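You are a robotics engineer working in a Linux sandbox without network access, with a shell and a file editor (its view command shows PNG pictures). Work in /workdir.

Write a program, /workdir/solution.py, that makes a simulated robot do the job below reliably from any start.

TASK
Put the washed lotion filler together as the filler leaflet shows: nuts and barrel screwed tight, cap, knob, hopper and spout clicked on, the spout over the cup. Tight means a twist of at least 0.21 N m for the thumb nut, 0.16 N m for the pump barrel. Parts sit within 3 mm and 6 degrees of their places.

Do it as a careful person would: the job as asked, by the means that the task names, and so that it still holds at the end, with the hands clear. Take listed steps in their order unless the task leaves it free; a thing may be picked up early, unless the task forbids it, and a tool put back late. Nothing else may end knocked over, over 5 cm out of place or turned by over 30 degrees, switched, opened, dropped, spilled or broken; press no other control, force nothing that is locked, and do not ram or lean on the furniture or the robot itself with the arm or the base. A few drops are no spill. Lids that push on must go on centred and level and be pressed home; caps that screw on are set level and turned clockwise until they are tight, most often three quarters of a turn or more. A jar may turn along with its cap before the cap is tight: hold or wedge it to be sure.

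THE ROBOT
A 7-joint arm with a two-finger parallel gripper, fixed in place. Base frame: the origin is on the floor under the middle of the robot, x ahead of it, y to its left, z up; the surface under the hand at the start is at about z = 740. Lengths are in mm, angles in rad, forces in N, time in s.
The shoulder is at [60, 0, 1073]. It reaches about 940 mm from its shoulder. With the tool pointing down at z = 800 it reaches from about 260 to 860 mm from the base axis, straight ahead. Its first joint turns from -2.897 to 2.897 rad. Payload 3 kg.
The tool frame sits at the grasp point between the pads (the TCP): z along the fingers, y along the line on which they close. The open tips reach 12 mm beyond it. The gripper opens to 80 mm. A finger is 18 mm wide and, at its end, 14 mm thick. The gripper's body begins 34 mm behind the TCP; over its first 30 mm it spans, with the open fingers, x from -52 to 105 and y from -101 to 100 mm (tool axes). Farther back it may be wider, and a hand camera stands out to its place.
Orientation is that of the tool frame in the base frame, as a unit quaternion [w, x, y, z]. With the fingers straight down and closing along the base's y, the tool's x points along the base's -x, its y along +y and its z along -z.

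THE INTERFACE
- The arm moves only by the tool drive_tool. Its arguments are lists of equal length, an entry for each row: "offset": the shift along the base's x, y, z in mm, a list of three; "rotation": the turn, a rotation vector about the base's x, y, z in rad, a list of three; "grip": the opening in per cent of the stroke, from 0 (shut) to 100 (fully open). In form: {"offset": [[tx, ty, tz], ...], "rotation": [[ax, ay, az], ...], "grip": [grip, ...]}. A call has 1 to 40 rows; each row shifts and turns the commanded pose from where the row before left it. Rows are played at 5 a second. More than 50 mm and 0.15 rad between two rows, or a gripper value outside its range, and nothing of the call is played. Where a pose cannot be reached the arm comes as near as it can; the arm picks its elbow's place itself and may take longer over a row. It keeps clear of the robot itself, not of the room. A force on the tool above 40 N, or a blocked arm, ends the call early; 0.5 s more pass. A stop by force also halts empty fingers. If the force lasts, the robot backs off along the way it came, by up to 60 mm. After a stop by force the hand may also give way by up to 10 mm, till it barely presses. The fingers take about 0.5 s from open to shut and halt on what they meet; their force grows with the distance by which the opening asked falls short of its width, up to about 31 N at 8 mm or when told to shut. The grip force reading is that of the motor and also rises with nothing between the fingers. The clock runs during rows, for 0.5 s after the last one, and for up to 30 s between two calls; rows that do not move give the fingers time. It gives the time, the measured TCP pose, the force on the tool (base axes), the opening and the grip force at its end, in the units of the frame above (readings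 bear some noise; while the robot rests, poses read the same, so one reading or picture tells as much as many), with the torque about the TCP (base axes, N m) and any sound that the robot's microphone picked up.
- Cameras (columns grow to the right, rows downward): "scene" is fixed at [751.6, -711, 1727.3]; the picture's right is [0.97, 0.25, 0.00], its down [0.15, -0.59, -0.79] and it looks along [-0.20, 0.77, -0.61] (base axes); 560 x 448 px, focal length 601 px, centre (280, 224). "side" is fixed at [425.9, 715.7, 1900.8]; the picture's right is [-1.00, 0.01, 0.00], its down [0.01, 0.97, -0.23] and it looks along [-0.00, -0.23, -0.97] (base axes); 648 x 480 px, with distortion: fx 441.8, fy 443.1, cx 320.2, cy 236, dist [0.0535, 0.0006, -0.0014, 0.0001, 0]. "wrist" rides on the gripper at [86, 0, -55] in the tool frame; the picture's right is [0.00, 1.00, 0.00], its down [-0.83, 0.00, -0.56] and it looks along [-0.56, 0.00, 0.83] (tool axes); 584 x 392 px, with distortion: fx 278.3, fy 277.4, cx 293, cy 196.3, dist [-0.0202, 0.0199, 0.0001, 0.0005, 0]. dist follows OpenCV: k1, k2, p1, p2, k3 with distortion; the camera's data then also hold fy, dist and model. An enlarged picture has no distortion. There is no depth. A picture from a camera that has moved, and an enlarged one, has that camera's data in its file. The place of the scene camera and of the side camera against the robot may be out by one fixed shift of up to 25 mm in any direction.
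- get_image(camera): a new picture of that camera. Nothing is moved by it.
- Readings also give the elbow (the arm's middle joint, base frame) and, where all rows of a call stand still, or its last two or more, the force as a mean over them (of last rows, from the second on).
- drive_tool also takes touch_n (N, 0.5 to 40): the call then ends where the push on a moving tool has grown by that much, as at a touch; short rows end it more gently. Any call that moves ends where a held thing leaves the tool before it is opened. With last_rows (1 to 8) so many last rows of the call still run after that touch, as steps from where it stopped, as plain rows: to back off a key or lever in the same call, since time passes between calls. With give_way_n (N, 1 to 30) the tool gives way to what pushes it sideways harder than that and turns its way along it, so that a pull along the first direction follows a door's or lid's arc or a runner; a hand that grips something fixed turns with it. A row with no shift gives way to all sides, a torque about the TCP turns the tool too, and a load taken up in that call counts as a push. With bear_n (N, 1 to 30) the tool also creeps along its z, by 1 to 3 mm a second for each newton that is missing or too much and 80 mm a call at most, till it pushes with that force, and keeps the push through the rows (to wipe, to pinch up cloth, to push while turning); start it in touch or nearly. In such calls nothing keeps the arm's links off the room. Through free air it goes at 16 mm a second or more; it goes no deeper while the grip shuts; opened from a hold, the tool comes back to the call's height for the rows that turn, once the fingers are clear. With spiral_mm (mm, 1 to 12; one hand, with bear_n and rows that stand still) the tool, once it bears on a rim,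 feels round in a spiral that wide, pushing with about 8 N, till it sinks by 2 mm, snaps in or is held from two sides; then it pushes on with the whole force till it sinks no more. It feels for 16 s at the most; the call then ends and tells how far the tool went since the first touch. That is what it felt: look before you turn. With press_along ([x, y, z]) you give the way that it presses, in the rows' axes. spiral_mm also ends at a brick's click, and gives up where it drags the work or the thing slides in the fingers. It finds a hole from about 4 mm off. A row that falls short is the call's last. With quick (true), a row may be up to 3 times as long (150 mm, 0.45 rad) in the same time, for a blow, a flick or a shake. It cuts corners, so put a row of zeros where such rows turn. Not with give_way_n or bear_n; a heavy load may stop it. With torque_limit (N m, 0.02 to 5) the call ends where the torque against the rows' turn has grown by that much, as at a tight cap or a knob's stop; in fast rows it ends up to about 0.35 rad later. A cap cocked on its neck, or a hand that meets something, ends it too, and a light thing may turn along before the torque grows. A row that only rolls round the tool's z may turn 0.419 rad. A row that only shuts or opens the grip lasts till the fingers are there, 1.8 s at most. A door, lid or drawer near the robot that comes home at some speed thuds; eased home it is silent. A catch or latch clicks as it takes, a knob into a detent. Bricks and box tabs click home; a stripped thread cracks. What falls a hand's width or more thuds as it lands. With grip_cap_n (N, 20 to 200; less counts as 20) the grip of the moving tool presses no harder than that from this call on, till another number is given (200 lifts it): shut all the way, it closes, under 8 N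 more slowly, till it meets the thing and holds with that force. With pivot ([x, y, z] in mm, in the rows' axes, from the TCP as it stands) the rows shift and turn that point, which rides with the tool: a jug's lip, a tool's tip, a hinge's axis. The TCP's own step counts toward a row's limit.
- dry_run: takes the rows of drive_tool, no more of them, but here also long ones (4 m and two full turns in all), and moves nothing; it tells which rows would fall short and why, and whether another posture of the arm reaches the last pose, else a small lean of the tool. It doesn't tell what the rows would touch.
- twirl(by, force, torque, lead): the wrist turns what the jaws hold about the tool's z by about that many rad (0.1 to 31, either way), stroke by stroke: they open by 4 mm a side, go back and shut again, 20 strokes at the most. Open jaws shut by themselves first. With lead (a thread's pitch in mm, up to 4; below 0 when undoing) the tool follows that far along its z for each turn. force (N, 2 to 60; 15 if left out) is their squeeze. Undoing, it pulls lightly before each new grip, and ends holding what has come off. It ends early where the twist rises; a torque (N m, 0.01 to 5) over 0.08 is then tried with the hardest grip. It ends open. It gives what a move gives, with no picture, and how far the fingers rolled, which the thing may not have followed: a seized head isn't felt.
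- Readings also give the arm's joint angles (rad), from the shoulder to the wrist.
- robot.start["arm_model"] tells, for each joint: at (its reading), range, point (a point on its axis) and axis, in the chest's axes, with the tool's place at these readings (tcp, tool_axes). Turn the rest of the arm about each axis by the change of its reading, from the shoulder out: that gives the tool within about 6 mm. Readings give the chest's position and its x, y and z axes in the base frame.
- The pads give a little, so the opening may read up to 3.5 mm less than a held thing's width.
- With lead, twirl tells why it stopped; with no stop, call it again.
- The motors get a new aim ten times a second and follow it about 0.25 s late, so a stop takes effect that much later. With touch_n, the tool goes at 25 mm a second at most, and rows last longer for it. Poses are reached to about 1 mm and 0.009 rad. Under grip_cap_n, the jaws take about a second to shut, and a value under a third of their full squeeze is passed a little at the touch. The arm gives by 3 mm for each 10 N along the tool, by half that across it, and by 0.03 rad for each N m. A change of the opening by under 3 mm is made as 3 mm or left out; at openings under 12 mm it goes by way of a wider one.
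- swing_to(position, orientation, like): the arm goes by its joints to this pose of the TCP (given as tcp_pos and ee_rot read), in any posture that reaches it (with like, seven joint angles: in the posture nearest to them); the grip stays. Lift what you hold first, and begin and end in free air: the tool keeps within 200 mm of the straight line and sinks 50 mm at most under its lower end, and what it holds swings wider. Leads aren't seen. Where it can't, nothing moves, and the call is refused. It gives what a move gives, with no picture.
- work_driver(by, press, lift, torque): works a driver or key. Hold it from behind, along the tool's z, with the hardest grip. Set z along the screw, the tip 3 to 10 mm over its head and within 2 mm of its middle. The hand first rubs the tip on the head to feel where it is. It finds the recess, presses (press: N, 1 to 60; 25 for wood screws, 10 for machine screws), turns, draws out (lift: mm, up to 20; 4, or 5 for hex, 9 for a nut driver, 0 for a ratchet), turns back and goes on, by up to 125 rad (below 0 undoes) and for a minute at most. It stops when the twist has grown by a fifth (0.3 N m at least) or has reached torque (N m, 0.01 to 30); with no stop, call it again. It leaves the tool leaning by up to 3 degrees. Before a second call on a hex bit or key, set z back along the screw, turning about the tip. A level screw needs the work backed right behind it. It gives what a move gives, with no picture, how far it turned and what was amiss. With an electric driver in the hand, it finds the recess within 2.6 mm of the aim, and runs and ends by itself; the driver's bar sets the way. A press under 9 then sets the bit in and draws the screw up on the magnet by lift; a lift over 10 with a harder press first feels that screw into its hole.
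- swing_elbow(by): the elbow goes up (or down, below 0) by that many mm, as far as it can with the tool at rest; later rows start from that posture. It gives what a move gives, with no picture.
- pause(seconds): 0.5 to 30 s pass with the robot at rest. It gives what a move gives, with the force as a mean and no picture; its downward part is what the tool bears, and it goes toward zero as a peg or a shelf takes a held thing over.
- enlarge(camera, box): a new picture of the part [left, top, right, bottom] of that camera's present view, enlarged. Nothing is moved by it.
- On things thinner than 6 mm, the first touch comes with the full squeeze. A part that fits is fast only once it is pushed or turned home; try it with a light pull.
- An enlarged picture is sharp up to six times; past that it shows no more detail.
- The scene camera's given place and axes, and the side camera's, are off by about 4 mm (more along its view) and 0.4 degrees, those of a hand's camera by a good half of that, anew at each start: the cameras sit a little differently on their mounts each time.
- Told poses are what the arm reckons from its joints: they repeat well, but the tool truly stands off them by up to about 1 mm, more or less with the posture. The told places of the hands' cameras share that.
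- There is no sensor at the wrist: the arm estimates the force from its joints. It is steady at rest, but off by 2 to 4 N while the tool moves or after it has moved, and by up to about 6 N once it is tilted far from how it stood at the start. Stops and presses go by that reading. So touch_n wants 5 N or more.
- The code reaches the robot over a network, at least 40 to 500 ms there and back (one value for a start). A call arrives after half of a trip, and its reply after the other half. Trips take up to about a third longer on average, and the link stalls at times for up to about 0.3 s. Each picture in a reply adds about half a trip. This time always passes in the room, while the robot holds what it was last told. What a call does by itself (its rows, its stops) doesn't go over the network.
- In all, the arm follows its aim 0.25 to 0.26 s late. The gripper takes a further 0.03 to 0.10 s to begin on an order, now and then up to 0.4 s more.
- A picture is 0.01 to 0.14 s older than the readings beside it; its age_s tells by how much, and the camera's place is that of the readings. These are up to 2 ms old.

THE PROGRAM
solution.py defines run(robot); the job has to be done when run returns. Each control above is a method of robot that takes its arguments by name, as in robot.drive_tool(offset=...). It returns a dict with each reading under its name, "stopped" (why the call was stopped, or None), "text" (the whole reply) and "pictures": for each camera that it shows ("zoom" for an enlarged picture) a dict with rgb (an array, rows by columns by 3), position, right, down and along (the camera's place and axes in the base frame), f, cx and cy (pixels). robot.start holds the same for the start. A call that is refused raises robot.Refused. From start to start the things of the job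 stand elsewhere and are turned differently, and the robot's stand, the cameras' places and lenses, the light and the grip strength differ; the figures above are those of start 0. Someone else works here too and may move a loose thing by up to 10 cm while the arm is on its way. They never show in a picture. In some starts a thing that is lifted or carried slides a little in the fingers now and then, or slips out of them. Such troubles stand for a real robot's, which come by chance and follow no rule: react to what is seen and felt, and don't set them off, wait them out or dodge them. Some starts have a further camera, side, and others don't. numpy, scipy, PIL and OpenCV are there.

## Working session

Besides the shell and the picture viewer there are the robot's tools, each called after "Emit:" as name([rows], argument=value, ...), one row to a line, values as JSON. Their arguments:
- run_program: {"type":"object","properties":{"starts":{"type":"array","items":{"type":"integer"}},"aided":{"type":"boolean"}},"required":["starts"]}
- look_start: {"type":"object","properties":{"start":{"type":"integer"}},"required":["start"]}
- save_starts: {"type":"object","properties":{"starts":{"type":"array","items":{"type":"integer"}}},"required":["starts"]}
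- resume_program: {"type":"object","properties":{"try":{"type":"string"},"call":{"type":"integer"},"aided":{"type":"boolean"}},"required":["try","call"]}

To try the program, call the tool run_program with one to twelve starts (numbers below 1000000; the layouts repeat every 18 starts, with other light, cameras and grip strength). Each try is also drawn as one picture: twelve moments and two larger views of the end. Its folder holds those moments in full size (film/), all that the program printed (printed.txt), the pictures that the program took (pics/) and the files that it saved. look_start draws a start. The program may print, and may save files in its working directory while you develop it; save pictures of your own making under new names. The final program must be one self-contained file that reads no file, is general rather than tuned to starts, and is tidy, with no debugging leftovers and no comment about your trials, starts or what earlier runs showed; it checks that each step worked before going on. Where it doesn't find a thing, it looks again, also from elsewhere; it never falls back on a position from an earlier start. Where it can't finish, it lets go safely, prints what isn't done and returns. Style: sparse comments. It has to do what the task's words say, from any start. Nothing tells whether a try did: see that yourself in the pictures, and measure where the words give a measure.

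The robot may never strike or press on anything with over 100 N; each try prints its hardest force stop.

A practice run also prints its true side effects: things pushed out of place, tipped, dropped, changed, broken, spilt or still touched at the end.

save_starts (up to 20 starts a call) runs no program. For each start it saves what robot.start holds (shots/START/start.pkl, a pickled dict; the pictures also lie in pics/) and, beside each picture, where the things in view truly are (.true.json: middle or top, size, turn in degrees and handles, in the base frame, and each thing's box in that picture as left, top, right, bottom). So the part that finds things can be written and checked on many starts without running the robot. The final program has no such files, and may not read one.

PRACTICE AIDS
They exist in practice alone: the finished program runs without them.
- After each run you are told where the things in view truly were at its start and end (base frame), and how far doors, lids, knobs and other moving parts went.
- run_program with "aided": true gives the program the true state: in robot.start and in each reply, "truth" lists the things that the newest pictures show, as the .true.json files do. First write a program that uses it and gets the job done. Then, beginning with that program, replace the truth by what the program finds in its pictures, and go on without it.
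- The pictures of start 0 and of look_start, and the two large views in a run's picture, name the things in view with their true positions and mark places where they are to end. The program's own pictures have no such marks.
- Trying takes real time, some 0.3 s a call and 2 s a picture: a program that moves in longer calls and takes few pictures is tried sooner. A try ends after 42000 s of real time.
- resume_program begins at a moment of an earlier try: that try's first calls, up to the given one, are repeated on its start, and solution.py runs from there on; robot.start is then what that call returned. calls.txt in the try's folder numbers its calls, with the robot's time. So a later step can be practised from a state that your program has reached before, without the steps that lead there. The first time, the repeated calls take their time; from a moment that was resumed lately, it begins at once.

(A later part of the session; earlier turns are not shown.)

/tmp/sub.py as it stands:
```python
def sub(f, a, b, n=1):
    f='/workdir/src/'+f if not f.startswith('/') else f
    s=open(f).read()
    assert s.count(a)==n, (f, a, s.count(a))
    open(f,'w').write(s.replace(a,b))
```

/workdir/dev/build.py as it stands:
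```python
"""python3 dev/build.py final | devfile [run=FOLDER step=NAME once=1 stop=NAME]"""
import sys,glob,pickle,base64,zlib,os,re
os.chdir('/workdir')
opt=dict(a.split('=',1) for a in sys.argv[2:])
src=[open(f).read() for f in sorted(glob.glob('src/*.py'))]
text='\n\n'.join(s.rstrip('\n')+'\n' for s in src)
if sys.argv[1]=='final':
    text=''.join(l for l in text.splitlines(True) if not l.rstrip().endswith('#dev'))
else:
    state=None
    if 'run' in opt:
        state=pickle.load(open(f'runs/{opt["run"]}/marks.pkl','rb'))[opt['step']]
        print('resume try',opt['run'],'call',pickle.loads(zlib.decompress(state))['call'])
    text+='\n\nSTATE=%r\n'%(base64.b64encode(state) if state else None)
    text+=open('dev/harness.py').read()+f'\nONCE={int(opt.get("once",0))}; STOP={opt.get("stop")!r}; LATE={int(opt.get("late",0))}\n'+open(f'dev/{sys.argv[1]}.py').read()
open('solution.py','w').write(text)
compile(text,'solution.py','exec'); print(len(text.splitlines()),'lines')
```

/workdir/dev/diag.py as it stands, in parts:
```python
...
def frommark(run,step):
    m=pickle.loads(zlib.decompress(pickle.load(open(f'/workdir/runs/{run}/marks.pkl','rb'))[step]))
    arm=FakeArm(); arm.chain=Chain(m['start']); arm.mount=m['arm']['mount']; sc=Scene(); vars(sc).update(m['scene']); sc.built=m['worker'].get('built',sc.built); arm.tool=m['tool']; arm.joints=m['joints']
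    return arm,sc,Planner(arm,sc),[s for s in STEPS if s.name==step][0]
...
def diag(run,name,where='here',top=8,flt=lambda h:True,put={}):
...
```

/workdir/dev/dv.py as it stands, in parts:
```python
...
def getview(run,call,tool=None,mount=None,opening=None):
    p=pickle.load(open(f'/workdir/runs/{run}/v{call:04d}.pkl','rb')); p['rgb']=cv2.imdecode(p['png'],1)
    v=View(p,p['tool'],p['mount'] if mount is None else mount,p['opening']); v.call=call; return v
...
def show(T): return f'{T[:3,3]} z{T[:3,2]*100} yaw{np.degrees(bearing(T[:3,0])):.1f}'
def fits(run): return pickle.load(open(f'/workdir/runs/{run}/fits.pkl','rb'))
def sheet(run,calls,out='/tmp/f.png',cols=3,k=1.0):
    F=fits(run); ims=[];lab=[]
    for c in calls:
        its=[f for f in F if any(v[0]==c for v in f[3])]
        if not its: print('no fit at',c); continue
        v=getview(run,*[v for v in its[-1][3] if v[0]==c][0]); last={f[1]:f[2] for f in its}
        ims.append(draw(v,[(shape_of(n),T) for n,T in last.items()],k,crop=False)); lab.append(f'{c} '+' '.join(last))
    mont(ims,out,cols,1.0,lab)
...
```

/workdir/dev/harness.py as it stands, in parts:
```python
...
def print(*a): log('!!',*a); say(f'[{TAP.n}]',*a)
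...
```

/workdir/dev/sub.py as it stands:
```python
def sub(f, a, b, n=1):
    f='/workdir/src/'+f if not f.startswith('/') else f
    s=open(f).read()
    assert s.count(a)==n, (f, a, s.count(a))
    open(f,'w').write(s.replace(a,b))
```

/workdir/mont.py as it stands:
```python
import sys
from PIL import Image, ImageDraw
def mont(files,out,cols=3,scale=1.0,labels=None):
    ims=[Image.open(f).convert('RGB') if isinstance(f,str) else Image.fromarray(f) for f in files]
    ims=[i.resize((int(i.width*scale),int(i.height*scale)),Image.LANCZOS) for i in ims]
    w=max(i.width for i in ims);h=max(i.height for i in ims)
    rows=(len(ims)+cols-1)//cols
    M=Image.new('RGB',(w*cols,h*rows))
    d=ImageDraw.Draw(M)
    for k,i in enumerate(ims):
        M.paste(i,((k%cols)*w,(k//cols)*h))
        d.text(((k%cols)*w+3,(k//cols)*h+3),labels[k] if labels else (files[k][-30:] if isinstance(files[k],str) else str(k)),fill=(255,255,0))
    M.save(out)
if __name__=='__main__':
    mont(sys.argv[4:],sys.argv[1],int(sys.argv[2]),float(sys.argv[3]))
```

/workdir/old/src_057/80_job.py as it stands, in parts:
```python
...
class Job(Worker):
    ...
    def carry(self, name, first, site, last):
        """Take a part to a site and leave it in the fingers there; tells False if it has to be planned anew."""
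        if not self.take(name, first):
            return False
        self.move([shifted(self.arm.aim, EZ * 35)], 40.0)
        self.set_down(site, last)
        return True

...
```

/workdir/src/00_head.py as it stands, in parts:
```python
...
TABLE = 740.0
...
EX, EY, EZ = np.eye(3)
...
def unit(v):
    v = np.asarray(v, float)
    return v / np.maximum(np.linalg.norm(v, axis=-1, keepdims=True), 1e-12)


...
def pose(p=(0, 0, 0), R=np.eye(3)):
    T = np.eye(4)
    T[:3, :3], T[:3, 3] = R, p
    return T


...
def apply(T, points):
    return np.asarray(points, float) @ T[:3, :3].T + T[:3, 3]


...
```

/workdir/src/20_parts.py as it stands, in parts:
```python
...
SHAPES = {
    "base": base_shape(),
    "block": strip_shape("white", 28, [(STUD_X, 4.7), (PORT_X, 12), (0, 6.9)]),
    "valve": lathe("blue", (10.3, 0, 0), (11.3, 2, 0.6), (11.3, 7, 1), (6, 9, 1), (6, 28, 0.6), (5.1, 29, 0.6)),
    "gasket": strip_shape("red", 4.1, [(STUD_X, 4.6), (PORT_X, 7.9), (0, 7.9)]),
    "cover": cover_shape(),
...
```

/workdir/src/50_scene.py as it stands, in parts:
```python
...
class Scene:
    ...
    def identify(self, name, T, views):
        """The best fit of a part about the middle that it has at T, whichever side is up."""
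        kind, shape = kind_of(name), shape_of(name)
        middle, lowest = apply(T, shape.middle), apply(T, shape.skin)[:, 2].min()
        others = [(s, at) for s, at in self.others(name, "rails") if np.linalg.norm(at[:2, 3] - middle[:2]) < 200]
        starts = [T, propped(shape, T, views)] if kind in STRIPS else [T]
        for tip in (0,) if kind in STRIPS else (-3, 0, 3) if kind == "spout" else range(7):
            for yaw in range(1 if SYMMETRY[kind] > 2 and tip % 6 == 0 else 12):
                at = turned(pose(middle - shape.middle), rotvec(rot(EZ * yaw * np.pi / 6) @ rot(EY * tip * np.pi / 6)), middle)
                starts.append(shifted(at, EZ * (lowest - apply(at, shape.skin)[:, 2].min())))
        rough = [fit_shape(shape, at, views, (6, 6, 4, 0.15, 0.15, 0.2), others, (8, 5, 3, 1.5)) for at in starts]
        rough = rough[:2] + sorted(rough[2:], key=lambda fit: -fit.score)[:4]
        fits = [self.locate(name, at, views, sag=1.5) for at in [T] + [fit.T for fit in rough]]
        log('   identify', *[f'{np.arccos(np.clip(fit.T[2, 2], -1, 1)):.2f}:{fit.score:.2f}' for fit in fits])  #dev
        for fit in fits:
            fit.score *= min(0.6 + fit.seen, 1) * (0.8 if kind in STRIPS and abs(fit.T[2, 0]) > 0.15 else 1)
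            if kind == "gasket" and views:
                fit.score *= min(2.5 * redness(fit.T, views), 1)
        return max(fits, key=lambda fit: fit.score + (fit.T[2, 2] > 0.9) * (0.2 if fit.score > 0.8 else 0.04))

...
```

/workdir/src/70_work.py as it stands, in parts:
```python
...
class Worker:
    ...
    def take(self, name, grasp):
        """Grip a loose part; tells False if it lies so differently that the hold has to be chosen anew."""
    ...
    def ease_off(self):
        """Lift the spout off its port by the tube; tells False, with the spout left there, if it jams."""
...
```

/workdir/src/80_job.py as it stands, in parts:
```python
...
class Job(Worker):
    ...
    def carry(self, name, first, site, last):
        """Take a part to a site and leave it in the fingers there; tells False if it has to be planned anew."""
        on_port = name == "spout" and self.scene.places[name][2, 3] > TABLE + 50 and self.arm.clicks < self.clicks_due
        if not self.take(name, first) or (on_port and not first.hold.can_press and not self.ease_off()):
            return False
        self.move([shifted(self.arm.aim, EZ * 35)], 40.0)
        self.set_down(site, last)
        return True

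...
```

```bash
cd /workdir; cat dev/plantest.py; cat dev/diag.py; cat dev/harness.py | head -120; cat dev/job.py
```

```text
exec(open('/workdir/dev/dv.py').read())
import time
S=pickle.load(open('/workdir/dev/scenes.pkl','rb'))
class FakeArm: astray=0; clicks=0
def setup(run):
    arm=FakeArm(); arm.chain=Chain(S[run]['start']); arm.mount=S[run]['mount']; sc=Scene(); sc.places={k:v.copy() for k,v in S[run]['places'].items()}; sc.furnish()
    return arm,sc,Planner(arm,sc)
def simulate(run,rng=None,routes=True):
    global log
    arm,sc,pl=setup(run); out=[]; t0=time.time()
    def log(tag,name,merit,where=None,hold=None):
        if hold is None: out.append(f'{name} 0'); return
        m=float(merit[6:])
        if m>0.3 and where=='seat': return
        out.append(f'{name} {merit[6:]}'+('' if where=='seat' else ' port' if 'cover' in where else ' park')+(f' l{hold[1]}' if hold[1] else '')+(f' op{min(hold[2]):.0f}' if min(hold[2])<11 else '')+(f' x{hold[0][0]:.0f}' if abs(hold[0][0])>10 else '')+(f' tube{-hold[0][1]:.0f}' if hold[0][1]<-12 and name=='spout' else ''))
    job=Job.__new__(Job); job.arm,job.scene,job.planner=arm,sc,pl
    def goto(T,opening,load=None):
        if routes:
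            try: pl.route(T,opening,load)
            except Failed: out.append('NOROUTE')
        arm.tool=T; arm.joints=arm.chain.solve(T[None])[0][0]
    moved=set()
    def carry(name,first,site,last):
        if rng is not None and name not in moved and rng.random()<0.5:
            moved.add(name); displace(sc,name,rng); return False
        T=sc.places[name]@first.spin@first.hold.T; goto(backed(T,75),first.opening); sc.places.pop(name); arm.tool=shifted(T,EZ*35)
        goto(site.at(sc,site.rise+20)@last.spin@last.hold.T,last.hold.width,(shape_of(name),inv(last.hold.T)))
        sc.places[name]=site.at(sc)@last.spin; arm.tool=backed(site.at(sc,site.rest)@last.spin@last.hold.T,75); arm.joints=arm.chain.solve(arm.tool[None])[0][0]; return True
    job.carry=carry; job.let_go=lambda:0; job.stand_clear=lambda:0; job.press=lambda f:0
    arm.tool=pose(heading(1.)*660+EZ*1100,fingers_down(1+np.pi/2,-0.6)); arm.joints=arm.chain.solve(arm.tool[None])[0][0]
    def drag(name,far):
        T=sc.places[name]
        if np.linalg.norm(T[:2,3])<780: return False
        sc.places[name]=shifted(T,-np.sign(T[:3,0]@T[:3,3])*T[:3,0]*70); out.append(f'DRAG {np.linalg.norm(T[:2,3]):.0f}'); return True
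    job.drag=drag
    for st in STEPS:
        t=time.time()
        if st.name in sc.built: continue
        try: job.bring(st)
        except Failed as e:
            out.append('FAILED '+str(e)); pickle.dump((run,st.name,sc.places),open(f'/tmp/fail_{run}_{st.name}_{int(t)%100000}.pkl','wb')); out.append(str(int(t)%100000))
        sc.build_in(st.name,st.seat,0)
        if time.time()-t>15: out.append(f'({st.name} {time.time()-t:.0f}s)')
        sc.places[st.name]=st.seat.at(sc)
    print(int(run.split('start')[1])%18,f'{time.time()-t0:.0f}s',' | '.join(out),flush=True)
def displace(sc,name,rng):
    old=sc.places.pop(name); shape=shape_of(name); P=sc.cloud(list(sc.places))
    for _ in range(200):
        T=turned(shifted(old,heading(rng.uniform(0,7))*rng.uniform(40,100)),EZ*rng.uniform(-.5,.5),apply(old,shape.middle)); skin=apply(T,shape.skin); fl=sc.floor(skin)
        if fl.max()>TRAY or np.ptp(fl)>0 or np.linalg.norm(T[:2,3])>max(800,np.linalg.norm(old[:2,3])): continue
        T=shape.rested(T,fl[0]); skin=apply(T,shape.skin)
        if cKDTree(np.vstack([P,sc.fence])[:,:2]).query(skin[:,:2])[0].min()>8: sc.places[name]=T; return
    sc.places[name]=old
if __name__=='__main__':
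    runs=[a for a in sys.argv[1:] if a in S] or list(S); opt=dict(a.split('=') for a in sys.argv[1:] if '=' in a)
    if 'half' in opt: runs=runs[int(opt['half'])::2]
    for run in runs: simulate(run,np.random.default_rng([int(opt['seed']),int(run.split('start')[1])]) if 'seed' in opt else None)
__name__='x'; exec(open('/workdir/dev/plantest.py').read())
import zlib
def frommark(run,step):
    m=pickle.loads(zlib.decompress(pickle.load(open(f'/workdir/runs/{run}/marks.pkl','rb'))[step]))
    arm=FakeArm(); arm.chain=Chain(m['start']); arm.mount=m['arm']['mount']; sc=Scene(); vars(sc).update(m['scene']); sc.built=m['worker'].get('built',sc.built); arm.tool=m['tool']; arm.joints=m['joints']
    return arm,sc,Planner(arm,sc),[s for s in STEPS if s.name==step][0]
def upto(run,name):
    if run not in S: return frommark(run,name)
    arm,sc,pl=setup(run)
    for st in STEPS:
        if st.name==name: return arm,sc,pl,st
        sc.build_in(st.name,st.seat,0)
def diag(run,name,where='here',top=8,flt=lambda h:True,put={}):
    arm,sc,pl,st=upto(run,name); sc.places.update(put); site=Site(sc.places[name],rise=15.) if where=='here' else st.seat if where=='seat' else where; T=site.at(sc,site.rest); rows=[]
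    clouds={n:sc.cloud([n]) for n in sc.places if n!=name}; clouds['fence']=sc.fence; allp=np.vstack(list(clouds.values()))
    for h in holds(kind_of(name)):
        if not flt(h): continue
        for s in spins_of(kind_of(name),T):
            t=T@s@h.T; e=ease(t)
            if not e: continue
            way=np.array([t,shifted(t,EZ*(site.rise-site.rest+20))]+[backed(t,d) for d in (25,50,75)]); q,r=arm.chain.solve(way); op=h.openings[-1][0]; fb=finger_boxes(round(op))
            hand=min((min(HAND_BOXES.distance(c,w) for w in way),n) for n,c in clouds.items()); fw=min((min(fb.distance(c,w) for w in way),n) for n,c in clouds.items())
            tips=apply(t,fb.corners); fl=3*(tips[:,2]-sc.floor(tips)).min(); low=apply(t,HAND_BOXES.corners)[:,2].min()-TRAY; ar=pl.arm_room(q,allp).min(); stretch=arm.chain.stretch(t)
            rows.append((min(hand[0]/3,low/3,ar/3,fw[0]/.8,fl/.8,r.min()*30+1,(723-stretch)/3,3)+e*.5,f'p{h.T[:3,3].round()} w{h.width:.0f} tz{t[:3,2]} ease {e:.2f} reach {r.min():.2f} st {stretch:.0f} arm {ar:.0f} low {low:.0f} hand ({hand[1]} {hand[0]:.0f}) fing ({fw[1]} {fw[0]:.1f}) floor {fl:.1f}'))
    print(run,name,where,show(T),len(rows))
    for r in sorted(rows,key=lambda r:-r[0])[:top]: print('   ',r[1])
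def lying(p,z): z=unit(z); return pose(p,np.c_[EZ,np.cross(z,EZ),z])

import pickle,base64,zlib,sys,time,json,io,traceback
np.set_printoptions(precision=2,suppress=True,linewidth=200)
STATE=pickle.loads(zlib.decompress(base64.b64decode(STATE))) if STATE else None
NAMES={'filler base':'base','valve block':'block','check valve':'valve','port cover':'cover','thumb nut':'nut','pump barrel':'barrel','barrel cap':'cap','dose collar':'collar','plunger knob':'knob','drip cup':'cup','hopper lid':'lid'}
class Tap:
    def __init__(self,robot):
        self.r=robot; self.n=STATE['call'] if STATE else 0; self.Refused=robot.Refused; self.start=dict(robot.start); self.clock=0; self.truth=robot.start.get('truth')
        if STATE:
            for k,v in STATE['start'].items(): self.start[k]=v
    def __getattr__(self,name):
        def f(**k):
            self.n+=1
            out=getattr(self.r,name)(**k)
            self.clock=out.get('clock',self.clock)
            if 'joint angles' in out: JOINTS.append((self.n,name,out['joint angles']))
            if out.get('truth'): self.truth=out['truth']
            st=out.get('stopped') or ''
            if st and 'as much as was asked' not in st or 'heard' in out or name=='drive_tool' and set(out)-set(SKIP)-PLAIN or 'bear_n' in k:
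                log('   >',name,{a:b for a,b in k.items() if a not in('offset','rotation','grip')},'|',' '.join(l for l in out['text'].split('\n') if l.split(':')[0] not in SKIP)[:420])
            return out
        return f
SKIP=('clock','tcp_pos','ee_rot','joint angles','elbow','chest position','chest axes','grasp_force','truth',"joints allow a turn about the tool's z of",'stops so far','ft_torque')
PLAIN={'stopped','text','ft_force','mean force','ft_torque','opening','pictures'}
LAG=False; VERBOSE=False; ONCE=False; TAP=None; MARKS={}; JOINTS=[]; FITS=[]; LOG=open('log.txt','w'); say=print
def log(*a): say(f'[{TAP.n} {TAP.clock:.0f}s]',*a,file=LOG,flush=True)
def print(*a): log('!!',*a); say(f'[{TAP.n}]',*a)
def show(T):
    return f'{T[:3,3]} z{T[:3,2]*100} yaw{np.degrees(bearing(T[:3,0])):.1f}'
def record(tag,name,T,views):
    FITS.append((tag,name,T.copy(),[(v.call,v.tool,v.mount.copy(),v.opening) for v in views]))
def mark(w,step):
    s=TAP.start; lens=s['pictures']['wrist']
    keep={k:s[k] for k in('arm_model','chest position','chest axes','tcp_pos')}
    keep['pictures']={'wrist':{**lens,'rgb':np.zeros(lens['rgb'].shape,np.uint8)}}
    plain=lambda o:{k:v for k,v in vars(o).items() if k not in('arm','scene','chain','robot','reading','planner','lens','hold','grasp','origin')}
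    MARKS[step]=zlib.compress(pickle.dumps(dict(call=TAP.n,step=step,start=keep,worker=plain(w),scene=plain(w.scene),arm=plain(w.arm),joints=w.arm.joints,tool=w.arm.tool)))
    log('== mark',step,f'cpu {time.process_time():.0f}'); dump()
def dump():
    pickle.dump(JOINTS,open('joints.pkl','wb'))
    pickle.dump(MARKS,open('marks.pkl','wb')); pickle.dump(FITS,open('fits.pkl','wb'))
def restore(w,robot):
    for k in('worker','scene','arm'): vars(w if k=='worker' else getattr(w,k)).update(STATE[k])
    w.arm.reading=robot.start
    if 'built' in STATE['worker']: w.scene.built=STATE['worker']['built']
    if 'tcp_pos' not in robot.start: w.arm.rows([],rest=1)
def tell(*names):
    for t in TAP.truth or []:
        n=NAMES.get(t['name'],t['name'])
        if n in names: log('   truth',n,t['centre'],t['foot_top_z'],'yaw',t['yaw'],'tilt',t['tilt'],{k:v for k,v in t.items() if k not in('name','centre','size','yaw','tilt','foot_top_z','box')} or '')
def keep_view(view,picture):
    view.call=TAP.n
    pickle.dump(dict(f=picture['f'],cx=picture['cx'],cy=picture['cy'],png=cv2.imencode('.jpg',view.rgb,[cv2.IMWRITE_JPEG_QUALITY,97,cv2.IMWRITE_JPEG_SAMPLING_FACTOR,cv2.IMWRITE_JPEG_SAMPLING_FACTOR_444])[1],tool=view.tool,mount=view.mount.copy(),opening=view.opening),open(f'v{TAP.n:04d}.pkl','wb'))
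_init,_ready,_carry=Job.__init__,Job.get_ready,Job.carry_out
LABELS=[s.name+('b' if any(t.name==s.name for t in STEPS[:k]) else '') for k,s in enumerate(STEPS)]
def ready(self):
    if STATE:
        restore(self,TAP.r)
        if isinstance(self.scene.built,list): self.scene.built={s.name:(s.seat.target,s.seat.local) for s in STEPS if s.name in self.scene.built}
        if LATE:
            n=STEPS[LABELS.index(STATE['step'])].name; self.arm.aim=self.arm.tool; self.arm.asked=self.arm.opening; T=self.scene.places.pop(n); self.scene.last[n]=pose(self.arm.tool[:3,3],T[:3,:3])
    else: _ready(self)
def carry(self,step):
    k=STEPS.index(step)
    if STATE and k<LABELS.index(STATE['step']): return
    mark(self,LABELS[k])
    if LABELS[k]==STOP: raise Failed('dev stop')
    _carry(self,step)
Job.get_ready,Job.carry_out=ready,carry
_run=run
def run(robot):
    global TAP
    TAP=Tap(robot)
    try: _run(TAP)
    except Exception: log(traceback.format_exc()); raise
    finally: dump(); say('end',TAP.n,'calls',round(TAP.clock),'s, cpu',round(time.process_time()))
```

```bash
cd /workdir; export OMP_NUM_THREADS=1; (timeout 560 python3 dev/plantest.py half=0 > /tmp/p0.txt 2>&1 &  timeout 560 python3 dev/plantest.py half=1 > /tmp/p1.txt 2>&1; wait); cat /tmp/p0.txt /tmp/p1.txt | sort -n | cut -c1-330; python3 dev/build.py job run=057_start150 step=spout stop=hopper
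```

```text
0 21s spout 0.04 park l1.57 | spout 0.05 port l0.82 | spout 0.08 port l0.2 tube31 | spout 0.09 l0.82
1 31s gasket 0.25 op7 x45 | barrel 0 | hopper 1.00 park | barrel 0.10 park l1.57 | spout 0.03 park l1.57 | spout 0.03 port l1.1 | spout 0.06 port l0.36 tube49 | spout 0.15 l0.82
2 19s barrel 0 | piston 1.00 park | barrel 0 | hopper 1.00 park | barrel 0.22 l1.3 | spout 0.05 port l0.82 | spout 0.09 port l0.2 tube49 | spout 0.30 l0.72
3 20s block 0.12 op4 | barrel 0.10 park l1.57 | spout 0.04 park l1.57 | spout 0.05 port l0.82 | spout 0.08 port l0.2 tube49 | spout 0.24 l0.72
5 13s barrel 0.12 park l1.57 | spout 0.07 park l1.57 tube19 | spout 0.16 l0.82
6 23s barrel 0 | hopper 1.00 park | barrel 0.10 park l1.57 | barrel 0.30 l1.3 | spout 0.05 port l0.95 | spout 0.08 port l0.33 tube31 | spout 0.18 l0.82
8 25s barrel 0.25 l1.1 | spout 0.03 park l1.57 tube19 | spout 0.04 port l0.82 | spout 0.06 port l0.2 tube49 | spout 0.09 l0.82
9 31s block 0 | DRAG 884 | block 0.03 l0.6 x-18 | DRAG 856 | barrel 0.08 park l1.57 | spout 0.02 park l1.57 | spout 0.02 port l1.1 | spout 0.04 l0.33 tube49 | (spout 15s)
12 12s barrel 0.11 l1.3 op7 | spout 0.24 l0.82 | hopper 0.17 l1.1
13 24s barrel 0 | hopper 1.00 park | barrel 0.16 l1.1 | cup 0.27 l0.33 | spout 0.02 port l1.1 | spout 0.04 port l0.82 | spout 0.08 port l0.2 tube49 | spout 0.18 l0.82
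15 39s barrel 0.09 park l1.57 | spout 0.01 park l1.57 | spout 0.01 port l1.1 | spout 0.02 port l0.33 tube49 | spout 0.04 l0.72 | (spout 26s)
17 24s barrel 0.11 park l1.85 | spout 0.02 park l1.85 op7 | spout 0.02 port l0.82 | spout 0.03 port l0.2 tube31 | spout 0.04 l0.2 tube49 | hopper 0.11 l0.95
resume try 057_start150 call 572
2320 lines
```

Emit:
resume_program(try="057_start150", call=572, aided=true)

```text
start 150: the program ran to its end; ended at 1998 s after 152 calls; force stops 0; side effects: none; picture: runs/058_start150/film.png
truly, at the start (base frame, mm): filler base middle [511.0, 204.0, 777.0], turned 37.0 degrees; valve block middle [678.0, 540.0, 759.0], turned -83.0 degrees; check valve middle [440.0, 586.0, 759.0], turned -179.0 degrees; check valve middle [425.0, 530.0, 759.0], turned 165.0 degrees; gasket middle [523.0, 522.0, 755.0], turned -83.0 degrees; port cover middle [601.0, 531.0, 766.0], turned -83.0 degrees; piston middle [563.0, -98.0, 812.0], turned -90.0 degrees; dose collar middle [586.0, -215.0, 753.0], turned 38.0 degrees; drip cup middle [453.0, -6.0, 756.0], turned -90.0 degrees; hopper lid middle [558.0, -6.0, 760.0], turned -90.0 degrees; thumb nut middle [454.0, 479.0, 753.0], turned -83.0 degrees; thumb nut middle [470.0, 390.0, 753.0], turned 103.0 degrees; pump barrel middle [641.0, -89.0, 764.0], turned 36.0 degrees; barrel cap middle [453.0, -98.0, 754.0], turned -90.0 degrees; plunger knob middle [456.0, -229.0, 758.0], turned -91.0 degrees; spout middle [627.0, -161.0, 754.0], turned -180.0 degrees
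truly, at the end (base frame, mm): filler base middle [510.0, 204.0, 777.0], turned 37.0 degrees; valve block middle [487.0, 237.0, 765.0], turned 38.0 degrees; check valve middle [443.0, 203.0, 777.0], turned 141.0 degrees; check valve middle [530.0, 270.0, 777.0], turned 151.0 degrees; gasket middle [486.0, 236.0, 781.0], turned -143.0 degrees; port cover middle [487.0, 236.0, 796.0], turned 37.0 degrees; piston middle [486.0, 237.0, 872.0], turned -57.0 degrees; dose collar middle [486.0, 236.0, 902.0], turned -19.0 degrees; drip cup middle [575.0, 209.0, 762.0], turned -142.0 degrees; hopper lid middle [558.0, -6.0, 760.0], turned -90.0 degrees; thumb nut middle [407.0, 176.0, 801.0], turned -129.0 degrees; thumb nut middle [566.0, 297.0, 801.0], turned 24.0 degrees; pump barrel middle [487.0, 236.0, 841.0], turned 130.0 degrees; barrel cap middle [487.0, 236.0, 885.0], turned -52.0 degrees; plunger knob middle [486.0, 237.0, 939.0], turned -38.0 degrees; spout middle [551.0, 242.0, 827.0], turned 37.0 degrees
[613] spout: the spout slipped out of the fingers
[720] Stopped: dev stop. Not done: hopper, lid.
end 724 calls 1998 s, cpu 77
```

```bash
cd /workdir; grep -v " travel" runs/058_start150/log.txt | cut -c1-230
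```

```text
[572 0s] == mark spout cpu 2
[572 0s] plan spout merit 0.05 via cover [531.75 268.2  796.05] z[  0.   0. 100.] yaw-173.0 (array([-4.86,  0.49, 22.49]), 0.95, [12.0, 12.0], [0.18, 0.34, 0.18])
[577 1626s]   sight spout [ 592.46 -194.75  756.43] z[ 2.26 99.97  0.  ] yaw178.7 moved [ 0.62  0.42 -0.47] score 0.89 seen 0.94
[579 1630s]   sight spout [ 592.43 -194.93  756.33] z[ 2.18 99.98  0.  ] yaw178.8 moved [-0.03 -0.18 -0.11] score 0.84 seen 0.89
[580 1633s]   trim [ 0.36  0.38 -0.28] [-1.42  2.24 -1.58]
[581 1634s]   trim [-0.34  0.38 -0.26] [ 1.67 -0.35  0.22]
[582 1636s]   trim [-0.24 -0.05  0.04] [ 1.24  1.51 -1.1 ]
[584 1640s]   gripped spout 23.2 41.5 off [-0.11 -0.29  0.79] [-1.39 -0.31  0.48]
[586 1642s]   in hand spout [ 0.03 -0.04 -0.05] [ 0.24 -0.24 -0.04] score 0.91 seen 0.56
[590 1652s]   target cover [ 28. -26.  20.] [-2. 72. 50.] moved [-0.7   1.1  -0.43] yaw 37.04 score 0.84 seen 0.26
[594 1663s]   in hand spout [ 0.31 -0.09 -0.27] [-0.39 -0.02 -0.31] score 0.89 seen 0.55
[595 1666s]   trim [0.1 0.1 0. ] [-1.27 -2.32  0.  ]
[596 1668s]   sink gap -0.31 off [-0.25 -0.19] [-1.3  1.  -0.2]
[602 1685s] plan spout merit 0.08 via cover [531.05 269.3  795.62] z[  0.   0. 100.] yaw67.0 (array([  0.  , -31.4 ,  59.16]), 0.2, [12.0, 12.0], [0.34, 0.18])
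[604 1690s]   sight spout [530.63 268.33 795.04] z[ 0.47  6.87 99.76] yaw-172.7 moved [-0.17 -0.71 -0.47] score 0.92 seen 1.00
[606 1694s]   sight spout [530.75 268.33 794.27] z[ 0.52  7.72 99.7 ] yaw-172.6 moved [ 0.12 -0.   -0.77] score 0.89 seen 1.00
[607 1697s]   trim [-0.97 -0.6   0.15] [-4.06 -0.96  0.18]
[608 1698s]   trim [-0.28 -0.16  0.04] [-1.   -1.3   0.35]
[610 1702s]   gripped spout 8.0 41.0 off [ 0.06 -0.2   0.56] [-1.5  -0.83  1.05]
[613 1709s]    > drive_tool {} | ft_force: [-1.5, -1.5, -1.6] opening: 0.0 stopped in row 3: the held thing left the tool; the commanded pose is now the measured one
[613 1709s] !! spout: the spout slipped out of the fingers
[639 1753s]   base 0.59 -> 0.75 [-1.08 -1.67 -0.05] 0.02
[639 1753s]   tray [561.88 524.79 740.16] z[  0.   0. 100.] yaw96.8 0.98
[639 1753s]   tray [552.47 -96.18 740.27] z[  0.   0. 100.] yaw-90.0 0.87
[639 1753s]   doubtful spout 0.69 [529.87 274.58 793.89] z[ 1.04 -1.25 99.99] yaw-172.3 | 0.43 [515.45 277.52 745.63] z[ 2.12 47.47 87.99] yaw-174.6 | 0.41 [518.93 288.87 805.67] z[ 50.06 -86.57   0.59] yaw26.6 |
[639 1753s] survey: stray ['spout'] missing [] spout [529.87 274.58 793.89] z[ 1.04 -1.25 99.99] yaw-172.3
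[648 1802s]    identify 0.04:0.41 0.33:0.87 1.83:0.30 0.14:0.40 0.03:0.39 1.54:0.33 0.11:0.32
[648 1802s]   examine spout [529.87 274.58 793.89] 3 views: [530.82 268.76 802.8 ] z[-3.65 31.81 94.73] yaw-172.6 score 0.87 seen 1.00
[648 1802s]    truth spout [525.0, 312.0, 825.0] [778.0, 872.0] yaw -173.0 tilt 19 
[651 1842s] plan spout merit 0.08 via cover [530.77 267.78 797.14] z[  0.   0. 100.] yaw67.1 (array([  0. , -50. ,  59.1]), 0.0, [12.0, 12.0], [0.29, 0.2])
[653 1846s]   sight spout [531.01 268.38 802.92] z[-4.03 32.27 94.57] yaw-174.8 moved [ 0.19 -0.38  0.12] score 0.73 seen 1.00
[655 1850s]   sight spout [530.84 268.28 802.73] z[-3.66 32.47 94.51] yaw-172.5 moved [-0.17 -0.1  -0.19] score 0.88 seen 1.00
[656 1854s]   trim [-0.02  0.12 -0.04] [-0.26  3.29 -1.14]
[658 1858s]   gripped spout 7.6 41.0 off [-0.68  0.32  0.48] [-0.32 -1.99  1.03]
[662 1867s]   in hand spout [ 0.44  0.02 -0.28] [-1.01  0.88 -0.14] score 0.90 seen 0.91
[670 1889s]   target cover [15. 35. 20.] [-41. 102.  50.] moved [-0.02  1.72 -1.2 ] yaw 37.07 score 0.91 seen 0.23
[674 1898s]   in hand spout [ 0.1  -0.01 -0.22] [-0.18 -0.25  0.02] score 0.93 seen 0.91
[675 1901s]   trim [0.4  0.38 0.  ] [-2.41  2.64  0.  ]
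[676 1902s]   sink gap 0.02 off [ 0.06 -0.2 ] [-0.2 -1.8  0. ]
[679 1909s] plan spout merit 0.18 seat (array([ 4.36,  0.44, 23.09]), 0.82, [12.0, 12.0], [0.18])
[682 1916s]   sight spout [530.04 268.86 795.03] z[ 7.28 -4.09 99.65] yaw66.2 moved [-0.89 -0.46 -2.15] score 0.95 seen 0.96
[684 1920s]   sight spout [530.07 268.86 795.03] z[ 7.34 -4.08 99.65] yaw66.2 moved [ 0.03 -0.   -0.  ] score 0.91 seen 0.98
[685 1923s]   trim [-0.29  0.73 -0.59] [-0.89  0.37 -0.  ]
[686 1925s]   trim [-0.31  0.53 -0.39] [ 0.67  0.44 -0.69]
[687 1927s]   trim [-0.31  0.48 -0.34] [-1.53  2.17 -1.48]
[689 1931s]   gripped spout 23.0 41.0 off [-0.37  0.34  0.48] [-1.64  0.7   0.21]
[691 1933s]   in hand spout [-0.31 -0.07  0.04] [ 0.13 -0.36 -0.36] score 0.95 seen 0.93
[699 1952s]   target cover [ 2. 38. 20.] [ 49. -53.  20.] moved [-0.27 -0.49  0.23] yaw 37.07 score 0.94 seen 0.21
[703 1960s]   in hand spout [-0.06  0.02  0.06] [ 0.19 -0.01  0.3 ] score 0.96 seen 0.92
[704 1963s]   trim [0.57 0.12 0.  ] [ 3.28 -1.85  0.  ]
[705 1965s]   trim [0.07 0.12 0.  ] [-0.3  -2.14  0.  ]
[707 1969s]    > drive_tool {'touch_n': 7} | ft_force: [-2.5, -0.2, 0.9] opening: 23.2 stopped in row 5: the force on the tool changed by as much as was asked; the commanded pose now lies on the row's line, as far along as the too
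[707 1969s]   sink gap -0.34 off [0.08 0.29] [-2.5 -0.2  0.9]
[715 1981s]    > drive_tool {} | ft_force: [0.0, 0.0, 17.1] mean force: [-0.06, -0.06, 17.09] opening: 23.2 heard: snap
[715 1981s]   pressed 1.4 [ 2.47  0.11 16.48] snap
[720 1989s]   confirm spout [ 0.04 -0.23  0.07] [ 0.16  0.17 -0.21] score 0.94 seen 0.87
[720 1989s]    truth spout [551.0, 242.0, 827.0] [793.0, 861.0] yaw 37.0 tilt 0 
[720 1989s] == mark hopper cpu 77
[720 1989s] !! Stopped: dev stop. Not done: hopper, lid.
```

```bash
cd /workdir; cat > /tmp/e.py <<'EOF'
exec(open('/workdir/dev/sub.py').read())
sub('80_job.py','''        on_port = name == "spout" and self.scene.places[name][2, 3] > TABLE + 50 and self.arm.clicks < self.clicks_due
        if not self.take(name, first) or (on_port and not first.hold.can_press and not self.ease_off()):
''','''        if not self.take(name, first):
''')
EOF
python3 /tmp/e.py; cp old/src_057/70_work.py src/70_work.py; python3 dev/build.py job run=057_start150 step=spout late=1 stop=hopper
```

```text
resume try 057_start150 call 572
2308 lines
```

Emit:
resume_program(try="057_start150", call=615, aided=true)

```text
start 150: the program ran to its end; ended at 2861 s after 349 calls; force stops 0; side effects: none; picture: runs/059_start150/film.png
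truly, at the start (base frame, mm): filler base middle [511.0, 204.0, 777.0], turned 37.0 degrees; valve block middle [678.0, 540.0, 759.0], turned -83.0 degrees; check valve middle [440.0, 586.0, 759.0], turned -179.0 degrees; check valve middle [425.0, 530.0, 759.0], turned 165.0 degrees; gasket middle [523.0, 522.0, 755.0], turned -83.0 degrees; port cover middle [601.0, 531.0, 766.0], turned -83.0 degrees; piston middle [563.0, -98.0, 812.0], turned -90.0 degrees; dose collar middle [586.0, -215.0, 753.0], turned 38.0 degrees; drip cup middle [453.0, -6.0, 756.0], turned -90.0 degrees; hopper lid middle [558.0, -6.0, 760.0], turned -90.0 degrees; thumb nut middle [454.0, 479.0, 753.0], turned -83.0 degrees; thumb nut middle [470.0, 390.0, 753.0], turned 103.0 degrees; pump barrel middle [641.0, -89.0, 764.0], turned 36.0 degrees; barrel cap middle [453.0, -98.0, 754.0], turned -90.0 degrees; plunger knob middle [456.0, -229.0, 758.0], turned -91.0 degrees; spout middle [627.0, -161.0, 754.0], turned -180.0 degrees
truly, at the end (base frame, mm): filler base middle [510.0, 204.0, 777.0], turned 37.0 degrees; valve block middle [487.0, 237.0, 765.0], turned 38.0 degrees; gasket middle [486.0, 236.0, 781.0], turned -143.0 degrees; port cover middle [487.0, 236.0, 796.0], turned 37.0 degrees; dose collar middle [486.0, 236.0, 902.0], turned -19.0 degrees; drip cup middle [575.0, 209.0, 762.0], turned -142.0 degrees; hopper lid middle [558.0, -6.0, 760.0], turned -90.0 degrees; thumb nut middle [407.0, 176.0, 801.0], turned -129.0 degrees; thumb nut middle [566.0, 297.0, 801.0], turned 24.0 degrees; pump barrel middle [487.0, 236.0, 841.0], turned 130.0 degrees; barrel cap middle [487.0, 236.0, 885.0], turned -52.0 degrees; plunger knob middle [486.0, 237.0, 939.0],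 turned -38.0 degrees; spout middle [761.0, 443.0, 760.0], turned -37.0 degrees; hopper middle [457.0, 512.0, 800.0], turned -46.0 degrees
[572] spout: the spout is not to be seen
[607] spout: the spout is not to be seen
[650] spout: the spout is not to be seen
[694] spout: the spout is not to be seen
[730] spout: the spout is not to be seen
[773] spout: the spout is not to be seen
[809] spout: the spout is not to be seen
[845] spout: the spout is not to be seen
[881] spout: the spout is not to be seen
[917] spout: the spout is not to be seen
[917] Stopped: gave up on the spout. Not done: spout, hopper, lid.
end 921 calls 2861 s, cpu 480
```

```bash
cd /workdir; grep -v " travel" runs/059_start150/log.txt | cut -c1-260 | head -60; sed -n 605,620p runs/059_start150/calls.txt | cut -c1-200; grep -n "def sheet" -A16 dev/dv.py
```

```text
[572 0s] == mark spout cpu 0
[572 0s] !! spout: the spout is not to be seen
[599 1761s]   base 0.62 -> 0.81 [-0.91 -1.71 -0.01] 0.00
[599 1761s]   tray [561.79 524.54 740.13] z[  0.   0. 100.] yaw96.8 0.96
[599 1761s]   tray [552.51 -96.08 740.27] z[  0.   0. 100.] yaw-90.0 0.88
[599 1761s]   doubtful spout 0.20 [741.48 415.23 756.95] z[-59.6  80.3  -0. ] yaw-143.4 | 0.15 [729.52 420.18 744.98] z[-2.69 -6.78 99.73] yaw-152.4 |
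[599 1761s] survey: stray ['spout'] missing ['spout']
[607 1794s]    identify 1.72:0.30 1.72:0.31 1.57:0.24 1.57:0.27 0.16:0.33 0.50:0.33 0.54:0.34
[607 1794s]   examine spout [-115.45  651.05  751.94] 3 views: [-73.45 715.38 744.61] z[-14.97  -5.67  98.71] yaw-2.2 score 0.33 seen 0.99
[607 1794s]    truth spout [761.0, 443.0, 760.0] [730.0, 789.0] yaw -37.0 tilt 124 
[607 1794s] !! spout: the spout is not to be seen
[635 1862s]   base 0.82 -> 0.82 [-0.12  0.16 -0.19] 0.06
[635 1862s]   tray [561.91 524.68 740.08] z[  0.   0. 100.] yaw96.8 0.95
[635 1862s]   tray [552.47 -96.16 740.24] z[  0.   0. 100.] yaw-90.0 0.88
[635 1862s]   doubtful spout 0.33 [744.88 415.34 751.95] z[-64.26  76.62  -0.  ] yaw-140.0 | 0.28 [742.67 413.16 756.94] z[-58.49  81.11   0.  ] yaw-144.2 | 0.26 [722.44 423.93 745.83] z[-0.85  5.9  99.82] yaw161.9 |
[635 1862s] survey: stray ['spout'] missing ['spout']
[642 1911s]    identify 1.57:0.21 1.57:0.19 1.57:0.15 1.57:0.30 1.57:0.27 1.57:0.25 0.00:0.29
[642 1911s]   examine spout [744.88 415.34 751.95] 3 views: [748.72 429.91 740.49] z[ -0.  -0. 100.] yaw-173.3 score 0.29 seen 0.75
[642 1911s]    truth spout [761.0, 443.0, 760.0] [730.0, 789.0] yaw -37.0 tilt 124 
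[650 1952s]    identify 1.57:0.26 1.57:0.24 1.57:0.23 0.50:0.35 1.57:0.26 0.54:0.33 0.50:0.30
[650 1952s]   examine spout [-115.45  651.05  751.94] 3 views: [-76.84 634.75 746.12] z[ 4.1  47.34 87.99] yaw-177.0 score 0.35 seen 0.97
[650 1952s]    truth spout [761.0, 443.0, 760.0] [730.0, 789.0] yaw -37.0 tilt 124 
[650 1952s] !! spout: the spout is not to be seen
[678 2020s]   base 0.80 -> 0.80 [-0.08  0.27 -0.19] 0.02
[678 2020s]   tray [561.7 524.6 740.1] z[  0.   0. 100.] yaw96.8 0.93
[678 2020s]   tray [552.49 -96.28 740.22] z[  0.   0. 100.] yaw-89.9 0.87
[678 2020s]   doubtful spout 0.31 [743.68 415.11 751.94] z[-58.21  81.31  -0.  ] yaw-144.4 | 0.28 [742.96 412.31 756.94] z[-57.68  81.69  -0.  ] yaw-144.8 | 0.23 [480.97 182.92 805.07] z[-28.5   95.84  -1.29] yaw78.1 |
[678 2020s] survey: stray ['spout'] missing ['spout']
[685 2067s]    identify 1.57:0.22 1.52:0.33 1.57:0.15 0.10:0.31 1.57:0.33 1.52:0.33 1.57:0.29
[685 2067s]   examine spout [743.68 415.11 751.94] 3 views: [746.03 432.27 744.11] z[ 7.82 -6.37 99.49] yaw-172.5 score 0.31 seen 0.79
[685 2067s]    truth spout [761.0, 443.0, 760.0] [730.0, 789.0] yaw -37.0 tilt 124 
[694 2111s]    identify 1.57:0.24 1.57:0.25 1.57:0.25 1.57:0.28 0.50:0.34 0.50:0.29 1.57:0.26
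[694 2111s]   examine spout [-115.45  651.05  751.94] 3 views: [-73.46 636.03 746.61] z[-12.51  45.84  87.99] yaw-172.7 score 0.34 seen 0.97
[694 2111s]    truth spout [761.0, 443.0, 760.0] [730.0, 789.0] yaw -37.0 tilt 124 
[694 2111s] !! spout: the spout is not to be seen
[722 2180s]   base 0.83 -> 0.83 [-0.12  0.04 -0.1 ] 0.04
[722 2180s]   tray [561.83 524.67 740.08] z[  0.   0. 100.] yaw96.8 0.96
[722 2180s]   tray [552.7  -96.18 740.32] z[  0.   0. 100.] yaw-90.0 0.88
[722 2180s]   doubtful spout 0.17 [742.02 414.19 756.94] z[-60.26  79.81  -0.  ] yaw-142.9 | 0.16 [730.71 417.73 745.23] z[-4.48 -0.68 99.9 ] yaw-149.2 |
[722 2180s] survey: stray ['spout'] missing ['spout']
[730 2218s]    identify 1.57:0.25 1.57:0.25 1.57:0.20 1.57:0.26 0.50:0.35 0.54:0.35 1.57:0.27
[730 2218s]   examine spout [-115.45  651.05  751.94] 3 views: [-73.18 637.58 746.37] z[-13.6   45.53  87.99] yaw-171.3 score 0.35 seen 0.98
[730 2218s]    truth spout [761.0, 443.0, 760.0] [730.0, 789.0] yaw -37.0 tilt 124 
[730 2218s] !! spout: the spout is not to be seen
[758 2290s]   base 0.80 -> 0.81 [-0.11  0.11 -0.3 ] 0.07
[758 2290s]   tray [561.79 524.62 740.13] z[  0.   0. 100.] yaw96.8 0.94
[758 2290s]   tray [552.57 -96.29 740.3 ] z[  0.   0. 100.] yaw-90.0 0.86
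[758 2290s]   doubtful spout 0.30 [723.31 411.28 745.65] z[36.45 30.48 87.99] yaw132.3 | 0.27 [743.55 411.59 756.95] z[-57.01  82.16  -0.  ] yaw-145.2 | 0.17 [721.56 413.44 746.  ] z[ 4.23  4.93 99.79] yaw-159.7 |
[758 2290s] survey: stray ['spout'] missing ['spout']
[765 2339s]    identify 0.50:0.30 0.50:0.31 1.57:0.20 1.57:0.36 1.57:0.35 1.57:0.26 1.57:0.26
[765 2339s]   examine spout [723.31 411.28 745.65] 3 views: [711.86 433.26 750.38] z[ 83.26 -55.38  -0.  ] yaw56.4 score 0.36 seen 0.94
[765 2339s]    truth spout [761.0, 443.0, 760.0] [730.0, 789.0] yaw -37.0 tilt 124 
[773 2386s]    identify 1.57:0.27 1.57:0.27 1.57:0.25 1.57:0.29 0.50:0.36 1.66:0.32 0.00:0.30
[773 2386s]   examine spout [-115.45  651.05  751.94] 3 views: [-77.3  635.07 745.74] z[ 3.12 47.41 87.99] yaw-175.8 score 0.36 seen 0.97
[773 2386s]    truth spout [761.0, 443.0, 760.0] [730.0, 789.0] yaw -37.0 tilt 124 
[773 2386s] !! spout: the spout is not to be seen
[801 2457s]   base 0.81 -> 0.82 [-0.12  0.13 -0.09] 0.02
[801 2457s]   tray [561.84 524.74 740.13] z[  0.   0. 100.] yaw96.8 0.95
[801 2457s]   tray [552.51 -96.12 740.26] z[  0.   0. 100.] yaw-89.9 0.88
[801 2457s]   doubtful spout 0.20 [741.35 414.82 756.95] z[-58.91  80.81   0.  ] yaw-143.9 | 0.17 [731.52 420.9  744.89] z[ -6.6  -11.43  99.13] yaw-160.8 |
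605 1692.0 s enlarge
606 1694.5 s drive_tool
607 1696.2 s drive_tool
608 1697.9 s drive_tool
609 1700.0 s drive_tool
610 1702.0 s drive_tool
611 1704.3 s drive_tool
612 1706.1 s drive_tool
613 1707.4 s drive_tool
614 1710.7 s drive_tool
615 1716.6 s drive_tool
616 1718.4 s drive_tool
617 1722.3 s drive_tool
618 1724.4 s swing_to
619 1728.4 s drive_tool
620 1728.8 s enlarge
31:def sheet(run,calls,out='/tmp/f.png',cols=3,k=1.0):
32-    F=fits(run); ims=[];lab=[]
33-    for c in calls:
34-        its=[f for f in F if any(v[0]==c for v in f[3])]
35-        if not its: print('no fit at',c); continue
36-        v=getview(run,*[v for v in its[-1][3] if v[0]==c][0]); last={f[1]:f[2] for f in its}
37-        ims.append(draw(v,[(shape_of(n),T) for n,T in last.items()],k,crop=False)); lab.append(f'{c} '+' '.join(last))
38-    mont(ims,out,cols,1.0,lab)
39-def load2(run):
40-    d=pickle.load(open(f'/workdir/runs/{run}/data.pkl','rb')); mount=d['told'].copy()
41-    return d,{k:[getview(run,c,mount=mount) for c in v] for k,v in d['tags'].items()},mount
42-RUNS=sorted(os.path.basename(os.path.dirname(f)) for f in glob.glob('/workdir/runs/02[2-4]_*/data.pkl'))
43-NAMES={'filler base':'base','valve block':'block','check valve':'valve','port cover':'cover','thumb nut':'nut','pump barrel':'barrel','barrel cap':'cap','dose collar':'collar','plunger knob':'knob','drip cup':'cup','hopper lid':'lid'}
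44-VERBOSE=False
45-def drawq(view,shape,T,k=1.0,others=()):
46-    im=cv2.resize(view.rgb,None,fx=k,fy=k,interpolation=cv2.INTER_CUBIC); t=Trace(view,shape,T,others)
47-    width=max(0.45*t.scale,1.1); t.search(2*width); q=(np.exp(-0.5*(t.found/width)**2)*np.minimum(t.trust/0.55,1)).max(1)
```

View /workdir/runs/059_start150/film.png

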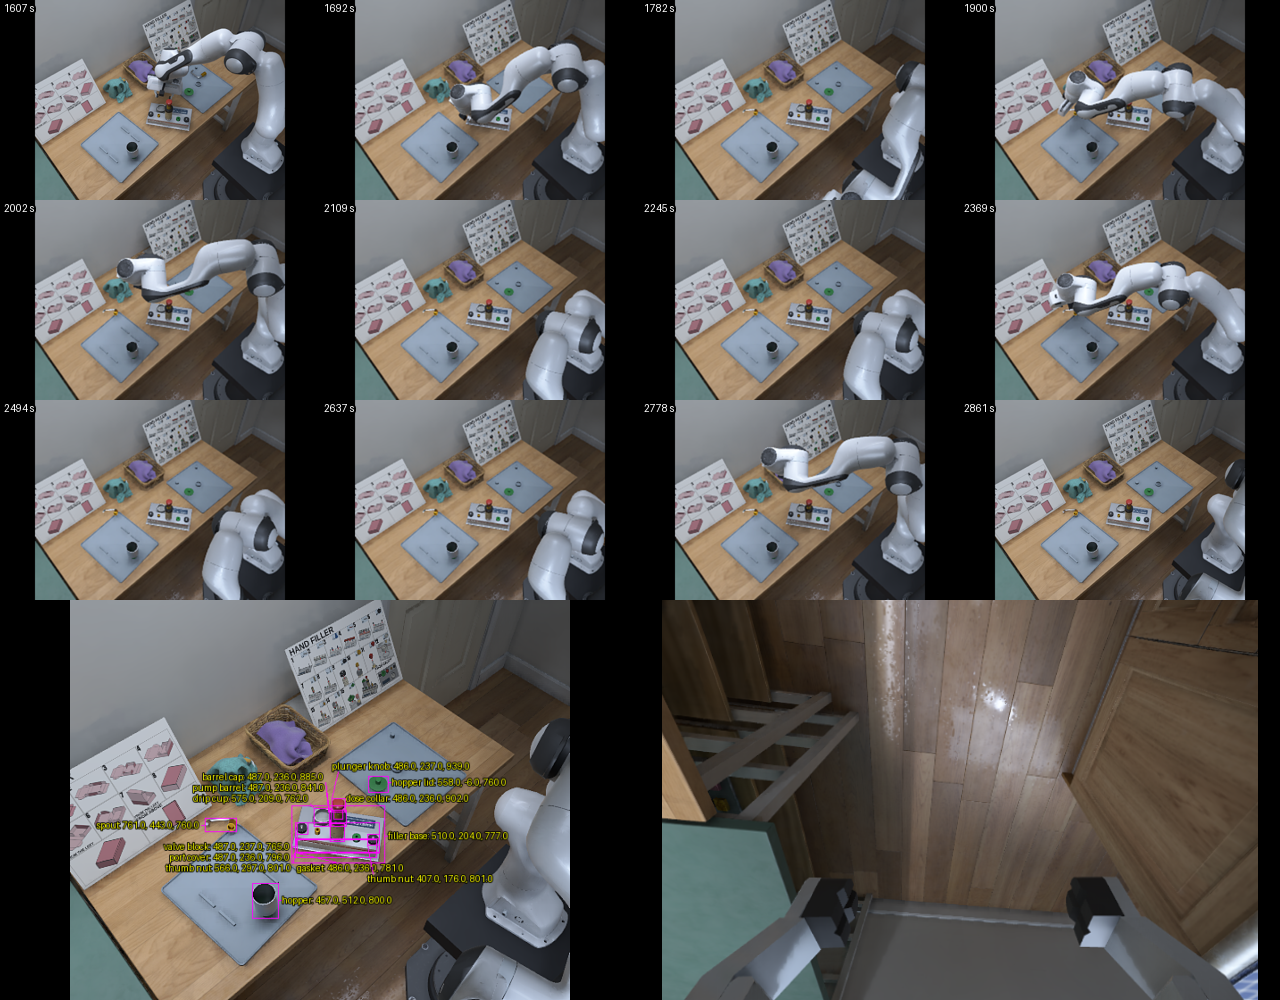

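```bash
cd /workdir; export OMP_NUM_THREADS=1; cat > /tmp/e.py <<'EOF'
exec(open('/workdir/dev/sub.py').read())
sub('50_scene.py','(-3, 0, 3) if kind == "spout"','(-4, -3, -2, 0, 2, 3, 4) if kind == "spout"')
EOF
python3 /tmp/e.py; cat > /tmp/t.py <<'EOF'
exec(open('/workdir/dev/diag.py').read())
run='059_start150'; arm,sc,pl=frommark('057_start150','spout')[:3]; F=[f for f in fits(run) if f[1]=='spout']
shape=SHAPES['spout']
def lie(p,z,yaw):
    z=unit(z); x=-EZ if yaw<0 else EZ
    return [pose(p,np.c_[x,np.cross(z,x),z]) for x in (EZ,-EZ)]
for c,p,z in ((642,[744.88,415.34,751.95],[-64.26,76.62,0]),(685,[743.68,415.11,751.94],[-58.21,81.31,0])):
    f=[f for f in F if f[3][-1][0]==c][-1]; views=[getview(run,*v) for v in f[3]]
    for T in lie(p,z,0):
        t=time.time(); fit=sc.identify('spout',T,views); print(c,apply(T,shape.middle),show(fit.T),fit.score,time.time()-t)
sheet(run,[v[0] for v in f[3]],cols=3)
EOF
python3 /tmp/t.py
```

```text
642 [697.62 419.17 751.95] [737.27 417.82 761.6 ] z[-65.    51.79  55.62] yaw-45.0 0.6323338847267148 50.80228519439697
642 [749.34 462.54 751.95] [717.08 429.04 779.4 ] z[ 72.22 -27.86 -63.32] yaw-30.1 0.36704807754639684 46.21776032447815
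685 [696.85 422.54 751.94] [737.53 417.71 761.19] z[-64.96  51.89  55.57] yaw-74.6 0.631278778111319 46.303242206573486
685 [751.74 461.83 751.94] [749.41 434.17 744.46] z[  1.53 -10.16  99.47] yaw-170.3 0.31733362669560805 43.57154440879822
```

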